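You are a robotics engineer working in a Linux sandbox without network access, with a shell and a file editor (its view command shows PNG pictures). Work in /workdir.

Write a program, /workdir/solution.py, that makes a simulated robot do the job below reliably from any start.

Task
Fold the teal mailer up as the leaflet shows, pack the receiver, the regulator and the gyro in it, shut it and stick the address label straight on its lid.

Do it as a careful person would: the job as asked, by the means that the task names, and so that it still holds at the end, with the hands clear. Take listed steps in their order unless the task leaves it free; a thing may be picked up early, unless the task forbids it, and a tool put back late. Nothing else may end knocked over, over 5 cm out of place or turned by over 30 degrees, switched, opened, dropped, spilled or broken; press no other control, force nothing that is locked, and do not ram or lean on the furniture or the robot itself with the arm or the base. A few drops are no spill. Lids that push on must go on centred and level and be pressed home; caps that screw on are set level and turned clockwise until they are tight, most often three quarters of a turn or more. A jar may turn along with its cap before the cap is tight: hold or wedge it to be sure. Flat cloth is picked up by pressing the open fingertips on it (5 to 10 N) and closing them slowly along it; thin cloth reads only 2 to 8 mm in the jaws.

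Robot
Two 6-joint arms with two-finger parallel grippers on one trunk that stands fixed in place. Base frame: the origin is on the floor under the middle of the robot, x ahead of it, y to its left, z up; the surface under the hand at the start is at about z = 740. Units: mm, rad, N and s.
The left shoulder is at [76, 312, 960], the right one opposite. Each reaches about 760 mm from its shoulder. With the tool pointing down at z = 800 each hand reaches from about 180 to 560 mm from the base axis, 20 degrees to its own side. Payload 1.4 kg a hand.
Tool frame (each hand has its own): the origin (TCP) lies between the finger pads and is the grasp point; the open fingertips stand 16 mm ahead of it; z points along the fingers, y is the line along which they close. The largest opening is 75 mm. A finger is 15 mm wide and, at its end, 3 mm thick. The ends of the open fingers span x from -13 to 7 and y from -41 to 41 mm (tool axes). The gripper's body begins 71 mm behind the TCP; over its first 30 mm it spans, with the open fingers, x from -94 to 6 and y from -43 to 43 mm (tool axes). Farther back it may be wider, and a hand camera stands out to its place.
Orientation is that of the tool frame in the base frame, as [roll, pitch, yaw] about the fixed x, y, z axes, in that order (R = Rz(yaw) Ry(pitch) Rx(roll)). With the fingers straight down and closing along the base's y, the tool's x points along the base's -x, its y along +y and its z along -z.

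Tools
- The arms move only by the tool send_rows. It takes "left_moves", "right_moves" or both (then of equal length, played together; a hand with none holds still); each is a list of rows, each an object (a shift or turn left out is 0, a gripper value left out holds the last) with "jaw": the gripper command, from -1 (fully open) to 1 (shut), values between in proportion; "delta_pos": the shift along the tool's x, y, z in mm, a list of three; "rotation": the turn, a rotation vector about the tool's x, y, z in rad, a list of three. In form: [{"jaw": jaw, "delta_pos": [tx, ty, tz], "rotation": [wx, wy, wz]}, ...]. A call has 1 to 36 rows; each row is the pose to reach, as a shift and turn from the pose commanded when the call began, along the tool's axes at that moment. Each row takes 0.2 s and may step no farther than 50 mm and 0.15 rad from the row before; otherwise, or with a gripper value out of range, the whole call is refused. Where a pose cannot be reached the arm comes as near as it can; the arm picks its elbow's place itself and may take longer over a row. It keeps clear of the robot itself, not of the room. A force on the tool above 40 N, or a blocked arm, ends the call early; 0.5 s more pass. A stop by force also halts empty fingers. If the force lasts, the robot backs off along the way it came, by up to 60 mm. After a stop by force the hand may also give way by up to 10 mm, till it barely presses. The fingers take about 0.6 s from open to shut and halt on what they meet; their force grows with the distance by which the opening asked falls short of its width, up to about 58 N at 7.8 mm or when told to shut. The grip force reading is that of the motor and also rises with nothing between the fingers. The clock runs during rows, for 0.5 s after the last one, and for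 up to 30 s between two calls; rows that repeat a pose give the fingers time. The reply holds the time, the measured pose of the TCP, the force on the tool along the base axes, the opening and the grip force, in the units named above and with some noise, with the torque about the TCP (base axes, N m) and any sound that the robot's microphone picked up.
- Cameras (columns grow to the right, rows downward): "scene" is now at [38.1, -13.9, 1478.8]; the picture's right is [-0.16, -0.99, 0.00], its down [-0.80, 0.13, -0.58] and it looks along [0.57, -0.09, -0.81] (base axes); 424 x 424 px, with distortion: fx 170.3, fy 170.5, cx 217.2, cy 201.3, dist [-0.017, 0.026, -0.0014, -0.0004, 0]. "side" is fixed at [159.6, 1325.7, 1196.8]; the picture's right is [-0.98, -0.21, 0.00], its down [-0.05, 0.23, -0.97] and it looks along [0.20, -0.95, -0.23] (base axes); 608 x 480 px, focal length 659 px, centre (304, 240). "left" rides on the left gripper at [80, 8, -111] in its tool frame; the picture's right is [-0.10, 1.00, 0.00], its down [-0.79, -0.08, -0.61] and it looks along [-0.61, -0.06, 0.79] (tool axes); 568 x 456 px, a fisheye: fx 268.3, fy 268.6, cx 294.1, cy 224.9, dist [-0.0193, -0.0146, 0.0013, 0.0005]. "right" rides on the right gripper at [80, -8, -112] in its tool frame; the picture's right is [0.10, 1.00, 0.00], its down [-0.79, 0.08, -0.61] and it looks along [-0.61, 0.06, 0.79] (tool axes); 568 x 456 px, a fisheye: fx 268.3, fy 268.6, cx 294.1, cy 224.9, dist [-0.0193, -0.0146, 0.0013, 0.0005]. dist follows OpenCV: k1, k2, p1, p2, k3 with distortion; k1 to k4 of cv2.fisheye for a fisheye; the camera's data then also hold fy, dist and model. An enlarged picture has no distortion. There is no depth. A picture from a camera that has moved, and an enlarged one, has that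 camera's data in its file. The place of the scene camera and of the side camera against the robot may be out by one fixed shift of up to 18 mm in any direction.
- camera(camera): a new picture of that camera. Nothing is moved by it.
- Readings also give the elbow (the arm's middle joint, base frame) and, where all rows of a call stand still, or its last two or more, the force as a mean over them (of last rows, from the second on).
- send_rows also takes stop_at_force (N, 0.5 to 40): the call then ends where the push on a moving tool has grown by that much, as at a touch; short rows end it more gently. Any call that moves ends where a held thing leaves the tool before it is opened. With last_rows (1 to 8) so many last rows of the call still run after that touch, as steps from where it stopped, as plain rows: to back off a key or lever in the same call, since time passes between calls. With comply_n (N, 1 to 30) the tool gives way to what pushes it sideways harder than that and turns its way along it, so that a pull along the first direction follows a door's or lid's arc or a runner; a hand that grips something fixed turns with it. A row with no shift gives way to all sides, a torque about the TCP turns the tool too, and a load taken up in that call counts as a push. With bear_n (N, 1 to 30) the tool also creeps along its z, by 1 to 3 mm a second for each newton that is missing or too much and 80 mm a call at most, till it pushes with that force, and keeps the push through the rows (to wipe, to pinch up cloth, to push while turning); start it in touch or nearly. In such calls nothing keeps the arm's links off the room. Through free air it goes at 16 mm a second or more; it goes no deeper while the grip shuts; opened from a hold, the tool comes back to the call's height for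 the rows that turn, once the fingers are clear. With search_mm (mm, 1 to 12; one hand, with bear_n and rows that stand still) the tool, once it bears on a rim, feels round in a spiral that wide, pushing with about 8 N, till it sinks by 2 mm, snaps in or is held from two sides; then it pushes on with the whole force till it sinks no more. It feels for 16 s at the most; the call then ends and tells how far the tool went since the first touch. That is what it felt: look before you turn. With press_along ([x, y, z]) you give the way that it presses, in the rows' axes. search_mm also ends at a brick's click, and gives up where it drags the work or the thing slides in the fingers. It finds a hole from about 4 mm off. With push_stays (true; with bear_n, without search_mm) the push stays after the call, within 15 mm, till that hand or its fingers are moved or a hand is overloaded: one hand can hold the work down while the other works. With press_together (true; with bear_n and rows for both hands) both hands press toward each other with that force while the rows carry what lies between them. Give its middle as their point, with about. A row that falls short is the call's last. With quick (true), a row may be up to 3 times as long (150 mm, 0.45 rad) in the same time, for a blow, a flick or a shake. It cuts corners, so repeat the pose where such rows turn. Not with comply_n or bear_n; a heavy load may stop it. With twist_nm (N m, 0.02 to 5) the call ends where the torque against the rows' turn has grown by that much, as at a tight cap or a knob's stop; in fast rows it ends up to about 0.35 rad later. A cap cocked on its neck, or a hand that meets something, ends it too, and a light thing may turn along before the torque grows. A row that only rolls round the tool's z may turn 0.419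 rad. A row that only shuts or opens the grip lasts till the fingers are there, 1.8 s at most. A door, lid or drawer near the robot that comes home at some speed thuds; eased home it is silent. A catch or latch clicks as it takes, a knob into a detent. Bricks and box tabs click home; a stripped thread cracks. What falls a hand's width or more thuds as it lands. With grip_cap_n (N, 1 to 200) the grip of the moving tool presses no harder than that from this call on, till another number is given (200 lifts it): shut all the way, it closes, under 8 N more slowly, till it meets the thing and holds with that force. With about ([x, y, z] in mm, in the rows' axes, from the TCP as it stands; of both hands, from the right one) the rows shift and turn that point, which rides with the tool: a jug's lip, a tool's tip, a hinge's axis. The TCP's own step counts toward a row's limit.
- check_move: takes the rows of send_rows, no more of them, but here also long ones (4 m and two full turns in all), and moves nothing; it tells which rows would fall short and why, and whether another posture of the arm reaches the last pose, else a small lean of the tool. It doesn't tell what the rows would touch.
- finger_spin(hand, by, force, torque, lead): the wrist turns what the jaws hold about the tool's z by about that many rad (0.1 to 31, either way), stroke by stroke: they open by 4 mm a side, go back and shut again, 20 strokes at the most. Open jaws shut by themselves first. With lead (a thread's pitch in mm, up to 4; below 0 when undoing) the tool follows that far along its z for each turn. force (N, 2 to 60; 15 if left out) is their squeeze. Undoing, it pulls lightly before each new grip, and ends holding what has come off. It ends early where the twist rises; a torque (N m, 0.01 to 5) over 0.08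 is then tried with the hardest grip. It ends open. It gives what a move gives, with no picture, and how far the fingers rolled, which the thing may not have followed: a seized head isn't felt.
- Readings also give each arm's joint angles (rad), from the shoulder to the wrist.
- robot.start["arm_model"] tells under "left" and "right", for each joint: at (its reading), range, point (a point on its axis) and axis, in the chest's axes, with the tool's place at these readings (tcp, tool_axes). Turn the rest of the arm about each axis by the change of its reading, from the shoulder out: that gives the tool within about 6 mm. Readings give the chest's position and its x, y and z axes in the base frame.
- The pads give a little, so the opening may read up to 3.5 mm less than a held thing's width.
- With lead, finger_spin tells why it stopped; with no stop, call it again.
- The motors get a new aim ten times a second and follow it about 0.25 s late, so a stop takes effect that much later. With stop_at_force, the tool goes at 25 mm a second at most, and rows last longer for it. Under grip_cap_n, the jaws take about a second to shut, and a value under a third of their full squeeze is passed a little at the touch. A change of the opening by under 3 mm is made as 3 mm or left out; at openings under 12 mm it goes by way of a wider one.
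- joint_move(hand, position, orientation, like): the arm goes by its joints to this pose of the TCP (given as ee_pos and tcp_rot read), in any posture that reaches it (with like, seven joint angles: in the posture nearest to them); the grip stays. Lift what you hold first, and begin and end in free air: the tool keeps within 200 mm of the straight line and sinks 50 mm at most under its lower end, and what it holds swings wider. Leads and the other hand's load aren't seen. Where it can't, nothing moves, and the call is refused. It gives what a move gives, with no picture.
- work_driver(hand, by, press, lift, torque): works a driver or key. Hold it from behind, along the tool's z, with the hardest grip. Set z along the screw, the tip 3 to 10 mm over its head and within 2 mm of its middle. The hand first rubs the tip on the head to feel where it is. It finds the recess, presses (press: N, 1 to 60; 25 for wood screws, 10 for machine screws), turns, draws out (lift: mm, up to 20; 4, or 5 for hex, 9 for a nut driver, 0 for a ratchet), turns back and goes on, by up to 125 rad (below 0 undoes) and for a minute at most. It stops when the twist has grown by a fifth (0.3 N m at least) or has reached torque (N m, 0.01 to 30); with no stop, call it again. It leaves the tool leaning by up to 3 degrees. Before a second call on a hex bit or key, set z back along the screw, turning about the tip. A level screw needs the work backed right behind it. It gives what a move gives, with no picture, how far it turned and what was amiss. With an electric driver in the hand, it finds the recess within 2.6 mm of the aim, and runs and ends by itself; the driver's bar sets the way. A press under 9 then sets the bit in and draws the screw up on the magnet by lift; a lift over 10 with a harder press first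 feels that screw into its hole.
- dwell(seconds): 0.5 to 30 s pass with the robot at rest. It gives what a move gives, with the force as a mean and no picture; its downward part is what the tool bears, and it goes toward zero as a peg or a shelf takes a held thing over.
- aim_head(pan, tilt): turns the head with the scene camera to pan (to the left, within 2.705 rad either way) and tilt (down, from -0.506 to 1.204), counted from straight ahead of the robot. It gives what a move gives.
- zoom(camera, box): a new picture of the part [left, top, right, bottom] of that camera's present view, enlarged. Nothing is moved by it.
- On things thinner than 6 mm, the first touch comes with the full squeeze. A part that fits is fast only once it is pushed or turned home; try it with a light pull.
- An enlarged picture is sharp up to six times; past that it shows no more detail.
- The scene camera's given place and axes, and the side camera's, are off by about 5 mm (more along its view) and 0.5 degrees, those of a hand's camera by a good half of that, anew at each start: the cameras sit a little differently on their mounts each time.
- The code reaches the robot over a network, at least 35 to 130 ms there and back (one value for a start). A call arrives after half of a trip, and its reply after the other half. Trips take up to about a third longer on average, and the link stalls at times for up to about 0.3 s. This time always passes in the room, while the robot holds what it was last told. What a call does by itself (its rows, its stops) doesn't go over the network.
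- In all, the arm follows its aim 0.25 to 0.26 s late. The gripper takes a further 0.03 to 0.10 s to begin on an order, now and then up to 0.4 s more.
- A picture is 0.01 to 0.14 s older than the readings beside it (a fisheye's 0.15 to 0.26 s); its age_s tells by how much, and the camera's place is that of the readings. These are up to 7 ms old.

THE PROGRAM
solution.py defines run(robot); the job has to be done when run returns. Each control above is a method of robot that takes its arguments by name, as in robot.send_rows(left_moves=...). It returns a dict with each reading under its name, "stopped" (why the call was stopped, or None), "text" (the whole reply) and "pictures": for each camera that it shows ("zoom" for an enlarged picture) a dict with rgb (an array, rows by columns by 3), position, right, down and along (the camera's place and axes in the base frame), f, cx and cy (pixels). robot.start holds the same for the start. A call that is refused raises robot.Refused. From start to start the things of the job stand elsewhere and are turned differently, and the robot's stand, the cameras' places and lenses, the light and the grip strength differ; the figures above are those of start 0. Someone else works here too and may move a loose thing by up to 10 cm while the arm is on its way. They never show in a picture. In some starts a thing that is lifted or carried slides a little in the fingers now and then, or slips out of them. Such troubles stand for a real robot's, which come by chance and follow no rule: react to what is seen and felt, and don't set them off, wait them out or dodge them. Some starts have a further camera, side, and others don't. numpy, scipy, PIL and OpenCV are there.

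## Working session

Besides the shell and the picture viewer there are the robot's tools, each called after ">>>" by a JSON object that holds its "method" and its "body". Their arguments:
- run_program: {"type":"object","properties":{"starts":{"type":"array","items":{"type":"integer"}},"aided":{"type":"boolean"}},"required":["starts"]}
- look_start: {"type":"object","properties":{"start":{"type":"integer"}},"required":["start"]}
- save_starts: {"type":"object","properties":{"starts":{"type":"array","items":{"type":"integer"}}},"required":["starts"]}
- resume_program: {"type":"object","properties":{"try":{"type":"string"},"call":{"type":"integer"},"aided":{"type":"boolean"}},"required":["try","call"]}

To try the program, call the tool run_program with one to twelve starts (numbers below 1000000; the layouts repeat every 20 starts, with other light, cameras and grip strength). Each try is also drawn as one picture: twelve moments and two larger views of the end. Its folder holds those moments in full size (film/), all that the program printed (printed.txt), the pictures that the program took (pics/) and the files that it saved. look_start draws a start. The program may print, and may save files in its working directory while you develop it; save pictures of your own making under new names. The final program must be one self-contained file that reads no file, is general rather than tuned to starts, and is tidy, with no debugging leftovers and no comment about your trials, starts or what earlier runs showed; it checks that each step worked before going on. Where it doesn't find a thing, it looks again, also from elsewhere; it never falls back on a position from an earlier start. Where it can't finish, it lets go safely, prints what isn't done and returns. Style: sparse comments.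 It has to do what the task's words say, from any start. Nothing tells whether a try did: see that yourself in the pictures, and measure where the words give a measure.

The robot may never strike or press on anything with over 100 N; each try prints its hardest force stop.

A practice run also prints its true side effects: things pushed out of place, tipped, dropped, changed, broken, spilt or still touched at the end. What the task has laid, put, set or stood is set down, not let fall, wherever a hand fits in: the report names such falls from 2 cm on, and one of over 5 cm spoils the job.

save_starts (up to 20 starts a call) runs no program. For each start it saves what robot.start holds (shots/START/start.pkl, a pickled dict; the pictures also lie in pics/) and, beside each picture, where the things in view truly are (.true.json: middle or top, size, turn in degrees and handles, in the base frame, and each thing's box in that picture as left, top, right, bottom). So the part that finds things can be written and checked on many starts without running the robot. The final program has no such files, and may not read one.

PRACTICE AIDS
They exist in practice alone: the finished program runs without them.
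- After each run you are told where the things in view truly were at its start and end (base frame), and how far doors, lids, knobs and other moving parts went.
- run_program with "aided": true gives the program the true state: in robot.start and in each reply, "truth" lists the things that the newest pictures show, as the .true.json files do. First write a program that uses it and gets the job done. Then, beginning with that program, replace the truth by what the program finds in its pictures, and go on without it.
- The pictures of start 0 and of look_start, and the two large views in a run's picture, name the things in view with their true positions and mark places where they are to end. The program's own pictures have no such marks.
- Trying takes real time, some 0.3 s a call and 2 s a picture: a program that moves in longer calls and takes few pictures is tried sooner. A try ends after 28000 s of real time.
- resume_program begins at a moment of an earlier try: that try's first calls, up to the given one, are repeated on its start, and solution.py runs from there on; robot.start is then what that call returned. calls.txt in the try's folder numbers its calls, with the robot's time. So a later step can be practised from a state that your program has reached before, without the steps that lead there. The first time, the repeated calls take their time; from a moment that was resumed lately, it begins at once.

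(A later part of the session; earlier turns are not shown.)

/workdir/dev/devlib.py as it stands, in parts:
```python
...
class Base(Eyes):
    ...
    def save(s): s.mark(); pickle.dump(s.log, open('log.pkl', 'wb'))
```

View /workdir/pics/b.png

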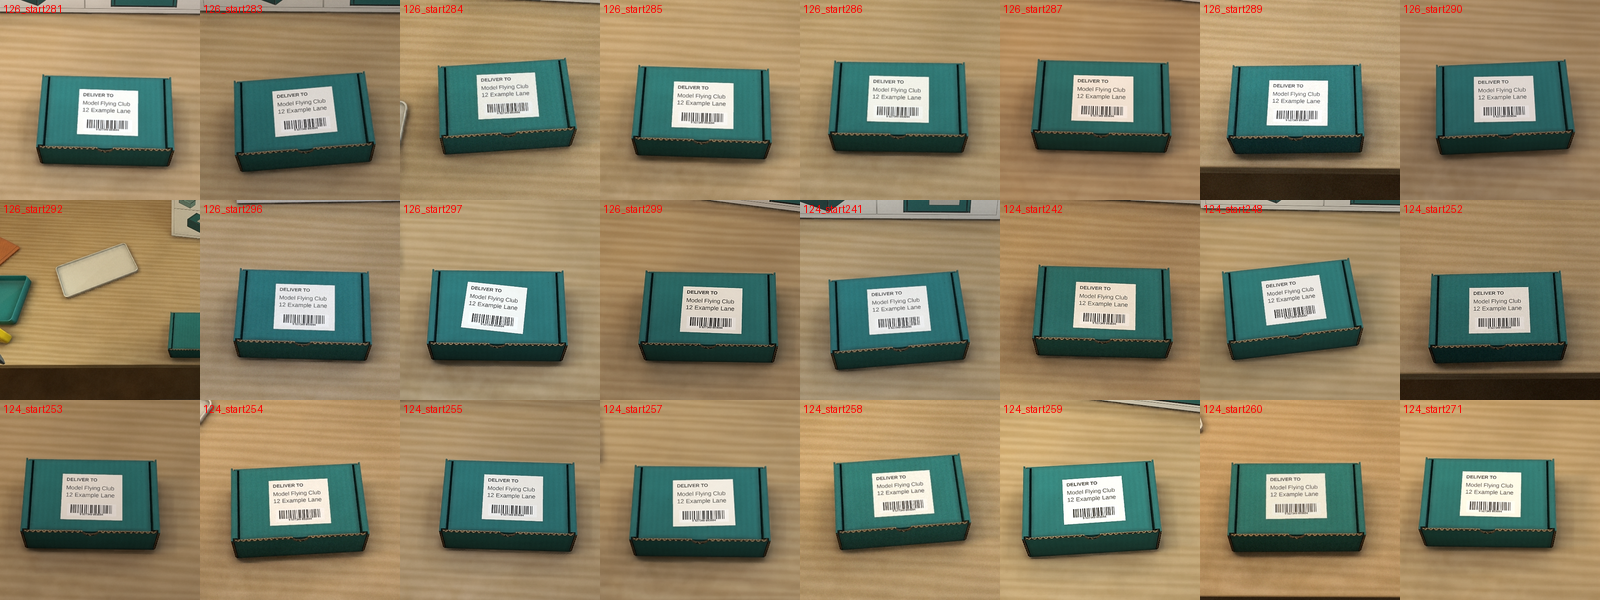

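```bash
cd /workdir; sed -n 1517,1650p solution.py; ls runs/126_start292/pics/*.png | xargs -n1 basename | awk -F_ '$1>=385 && $1<=478' | tr '\n' ' '; python3 - <<'E'
from PIL import Image, ImageDraw
import glob
def pick(r,lo,hi): return [f for f in sorted(glob.glob(f'/workdir/runs/{r}/pics/*.png')) if lo<=int(f.split('/')[-1][:3])<=hi]
fs=pick('126_start292',400,480)[:15]+pick('126_start297',406,444)[:10]
o=Image.new('RGB',(5*300,5*300))
for i,f in enumerate(fs):
    m=Image.open(f).convert('RGB').resize((300,300),Image.LANCZOS); ImageDraw.Draw(m).text((3,3),f.split('/')[3][-3:]+' '+f.split('/')[-1],fill=(255,0,0)); o.paste(m,((i%5)*300,(i//5)*300))
o.save('/workdir/pics/b.png')
E
```

```text
    def label_grasp(self, p, L):
        """The side, the heading and the two tilts with which a hand best takes the label and lays it on.
        The arm keeps from reaching far past the feeder, where the table ends."""
        def toll(s, O, M, heading, tilt, places):
            arm, M, R = self.arm[self.hands(s)[0]], M * V(s, 1, 1), on_label(heading, *tilt)[1]
            ease = min(arm.ease(O + M @ tip, M @ R * V(1, s, 1)) for tip in places)
            *_, wrist, hub, motor = arm.fk(arm.solve(O + M @ (places[0] - R @ TIP), M @ R * V(1, s, 1))[0], True)
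            beyond = p[1] - min(wrist[1] - 45, (hub - 75 * motor)[1] - 36)
            return max(19 - ease, 0) ** 2 / 20 + np.hypot(tilt[0] - 10, tilt[1] - 10) / 9 + max(beyond - 200, 0) ** 2 / 100, tilt

        def clear(tip, R):
            return (tip + np.vstack([FINGER, FINGER * V(1, -1, 1)]) @ R.T)[:, 2].min() > 1
        plans, over_lid = [], ON_LID + V((0, 0, 0), (-20, 0, 45), (27, -14, 18))
        for s, heading in set(product((1, -1), range(10, 91, 10))) - self.grasps:
            take = min(toll(s, p + SAG[s], L, heading, tilt, (start - 12 * UP, low, tip + PEEL[-1]))
                       for tilt in product(range(10, 51, 8), range(0, 31, 10))
                       for start, low, tip, _ in [to_label(heading, *tilt)])
            lay = min(toll(s, self.O, self.M, heading, tilt, on_label(heading, *tilt)[0] + over_lid)
                      for tilt in product(range(5, 26, 5), range(15, 41, 5)) if clear(*on_label(heading, *tilt)))
            plans.append((take[0] + lay[0] + abs(heading - 35) / 30, s, heading, take[1], lay[1]))
        return min(plans)[1:]

    def take_label(self):
        """Peels the label off its feeder by the near corner. Gives the grasp, and how far askew it came out."""
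        found = self.seek('white', LABEL, LABEL_Z, V(350, -380, 0), turns=UPRIGHT)
        need(found, 'the label is not in sight')
        s, heading, take, lay = self.label_grasp(*found)
        box, h, (start, low, tip, R) = (self.O, self.M), self.hands(s)[0], to_label(heading, *take)
        try:
            self.O, self.M = found[0] + SAG[s], found[1]
            self.grasps.add((s, heading))
            if s < 0:
                self.travel({'right': (V(330, -410, TABLE + 290), SQUARE @ lean(0, 0.7, -125), SHUT)})
            self.fly(s, at(start + 60 * UP, R, jaw_for(40)))
            self.settle(h)
            self.go(s, at(start + 55 * UP))
            self.wait(0.5)
            cam = self.hand_view(h)
            look = lambda reach: self.spot(cam, 'white', LABEL, self.O, reach, UPRIGHT, 3)
            self.O, self.M = look(20) or look(120) or (self.O, self.M)
            need(np.linalg.norm((self.O - found[0])[:2]) < 16, 'the label has been moved')
            need(self.arrive(s, at(start, R)) and self.arrive(s, at(0.8 * start + 0.2 * low), speed=40)
                 and self.arrive(s, at(low), speed=40), 'the label is out of reach')
            self.grasps.clear()
            self.go(s, [at(jaw=jaw_for(14)), at(), at(), at(tip - 2 * UP), at()], grip_cap_n=20)
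            self.go(s, [at(tip - 2 * UP, R), at(jaw=SHUT), at(), at()])
            skew = s * turn_of(self.pose(h)[1] @ self.world(s, at(tip, R))[1].T)[2]
            self.go(s, [at(tip + d) for d in PEEL], speed=25)
        finally:
            self.O, self.M = box
        return s, heading, lay, found[0], np.clip(skew, -0.05, 0.05)

    def label_error(self, s, tilt, height):
        """Looks at the label as it hangs over the lid. Gives the shift and turn with which it would land."""
        def model(x):
            sheet = V(s, 1, 1) * hanging(*tilt, x[4:]) @ rz(x[3]).T
            return [self.O + (sheet + ON_LID + height * UP + x[:3]) @ self.M.T]
        cam = self.scene_view(self.O + self.M @ ON_LID + 20 * UP, 110)
        x, _, agree, share = fit(cam, 'white', model, (7, 7, 2, 0.08, 0.02, 0.02, 1, 0.7), 40)
        if agree < 68 or share < 0.7:
            return V(0, 0, 0), 0
        return V(s * x[0] - 2.5, x[1] + 2, 0), s * x[3] - 0.08 * np.radians(tilt[0])

    def lay_label(self, s, heading, tilt, feeder, skew):
        """Lays the label down from its far corner, and pins it while the jaws let go."""
        def hold(lift, up=0):
            tip, R = on_label(heading, *tilt, lift)
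            return at(spin @ tip + drift + ON_LID + up * UP, spin @ R)
        h, drift, spin = self.hands(s)[0], DRIFT, rz(TWIST + 1.4 * skew)
        self.move({h: [at(self.aim(h)[0] + 45 * UP)]})
        self.fly(s, hold(1, 65))
        need(not self.spot(self.scene_view(feeder, 130), 'white', LABEL, feeder, 8, UPRIGHT), 'the label was missed')
        self.fly(s, hold=at((-150, 30, 150), DAB, SHUT))
        self.locate()
        for _ in range(3):
            self.go(s, hold(1, 40))
            self.settle(h)
            self.go(s, hold(1, 22), speed=60)
            self.wait(0.5)
            shift, angle = self.label_error(s, tilt, 16)
            if np.linalg.norm(shift) < 5 and abs(angle) < np.radians(1):
                break
            drift, spin = drift - 0.8 * shift, rz(-0.9 * angle) @ spin
        self.go(s, hold(1, 12), speed=60)
        self.go(s, [hold(lift) for lift in np.linspace(1, 0, 5)], speed=15)
        self.go(s, hold=[at((-5, 10, 100)), at((-5, 10, 76))])
        self.go(s, hold=[at((-5, 10, 65)), at(F=-8 * UP)], speed=15)
        out = self.tip(s) + on_label(0, *tilt)[1] @ V(-32, 0, -15)
        self.go(s, [at(jaw=jaw_for(12)), at(), at(), at(out)], speed=20, grip_cap_n=200)
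        self.go(s, at(out + V(50, 20, 35)), [at(F=FREE), self.off(s, 90)])
        self.fly(s, at(*ASIDE, SHUT))
        return s

    def label_on_lid(self):
        self.park()
        self.locate()
        centre = self.O + self.M @ ON_LID
        return self.spot(self.scene_view(centre, 140), 'white', LABEL, centre, 60, UPRIGHT)

    def stick_label(self):
        s = 1 if self.label_on_lid() else self.lay_label(*self.take_label())
        self.fly(s, hold=at((0, 0, 100), DAB, SHUT))
        dabs = []
        for x, y in ((28, -22), (28, 22), (-28, 22), (-28, -22), (0, -22), (0, 22)):
            dabs += [at((x, y, 80)), at((x, y, 65)), at(F=-7 * UP), at(F=FREE), at((x, y, 80))]
        self.go(s, hold=dabs + [at((-150, 0, 150))], speed=40)
        found = self.label_on_lid()
        need(found, 'the label is not on the lid')
        need(abs(turn_of(self.M.T @ found[1])[2]) < np.radians(5), 'the label is not straight')

    def plan(self):
        return [('finding the mailer', self.size_up),
                ('breaking its long creases', lambda: self.retry(self.break_creases)),
                ('the front and back walls', lambda: self.retry(self.fold_walls)),
                ('the left side', lambda: self.retry(lambda: self.close_side(-1))),
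                ('the right side', lambda: self.retry(lambda: self.close_side(1))),
                ('packing the parts', lambda: self.retry(self.pack_all)),
                ('the right wing', lambda: self.retry(lambda: self.fold_flaps(1))),
                ('the left wing and the tuck flap', lambda: self.retry(lambda: self.fold_flaps(-1))),
                ('shutting the lid', lambda: self.retry(self.close_lid)),
                ('the label', lambda: self.retry(self.stick_label, 6))]


def run(robot):
    job = Job(robot)
    plan = job.plan()
    for k, (_, step) in enumerate(plan):
        try:
            step()
        except Exception as trouble:
            with suppress(Stuck):
                job.withdraw()
            print(f'Stopped: {trouble}. Not done:', ', '.join(name for name, _ in plan[k:]))
            return
394_right.png 395_zoom.png 399_zoom.png 400_zoom.png 401_zoom.png 406_left.png 417_zoom.png 420_zoom.png 424_zoom.png 439_zoom.png 440_zoom.png 448_zoom.png 450_zoom.png 451_zoom.png 452_zoom.png 453_zoom.png 454_zoom.png 455_zoom.png 458_right.png 459_left.png 462_right.png 463_left.png 476_zoom.png 478_zoom.png 
```

View /workdir/pics/b.png

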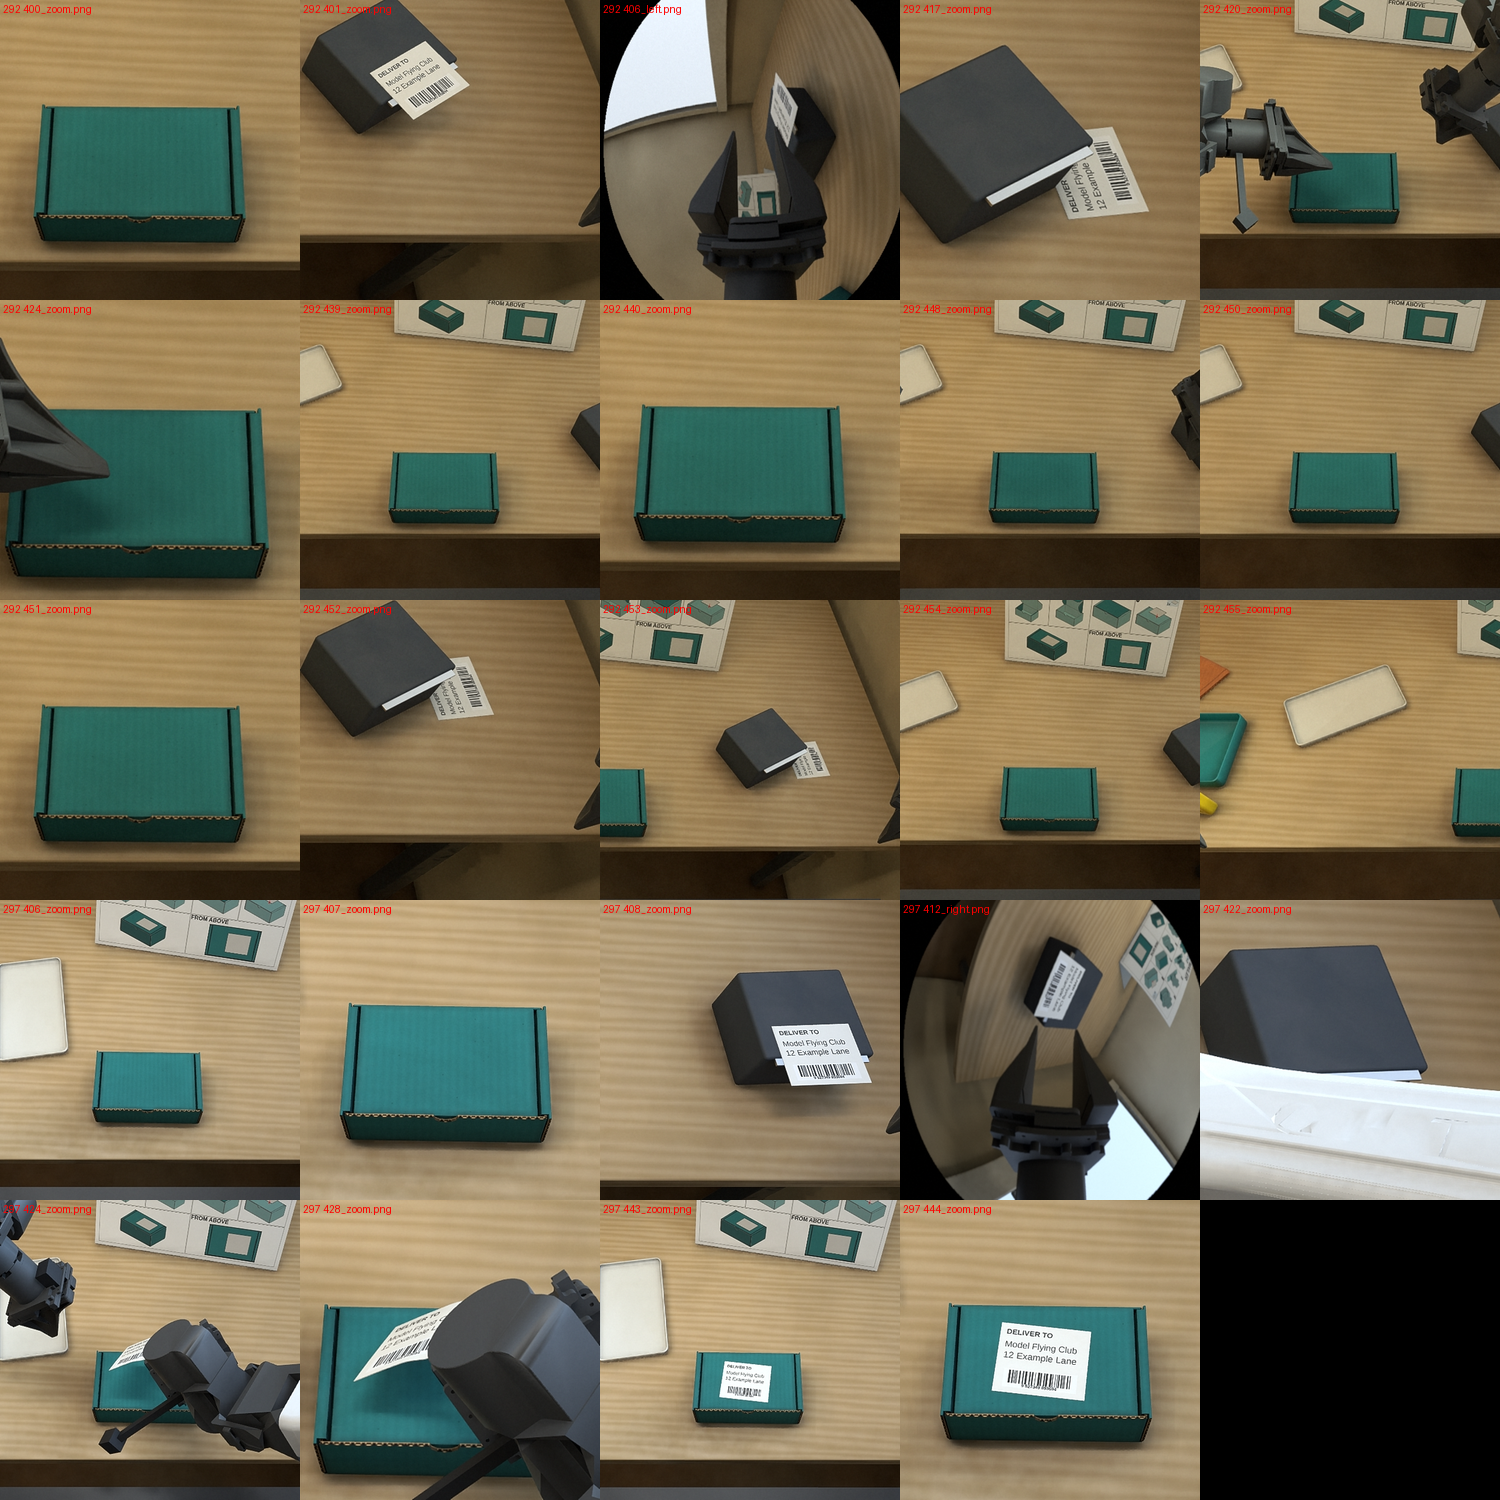

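```bash
cd /workdir; cmp solution.py runs/126_start299/solution.py && echo same as tested; python3 -m py_compile solution.py && grep -nE "open\(|pickle|truth|#D" solution.py; wc -l solution.py
```

```text
same as tested
1651 solution.py
```

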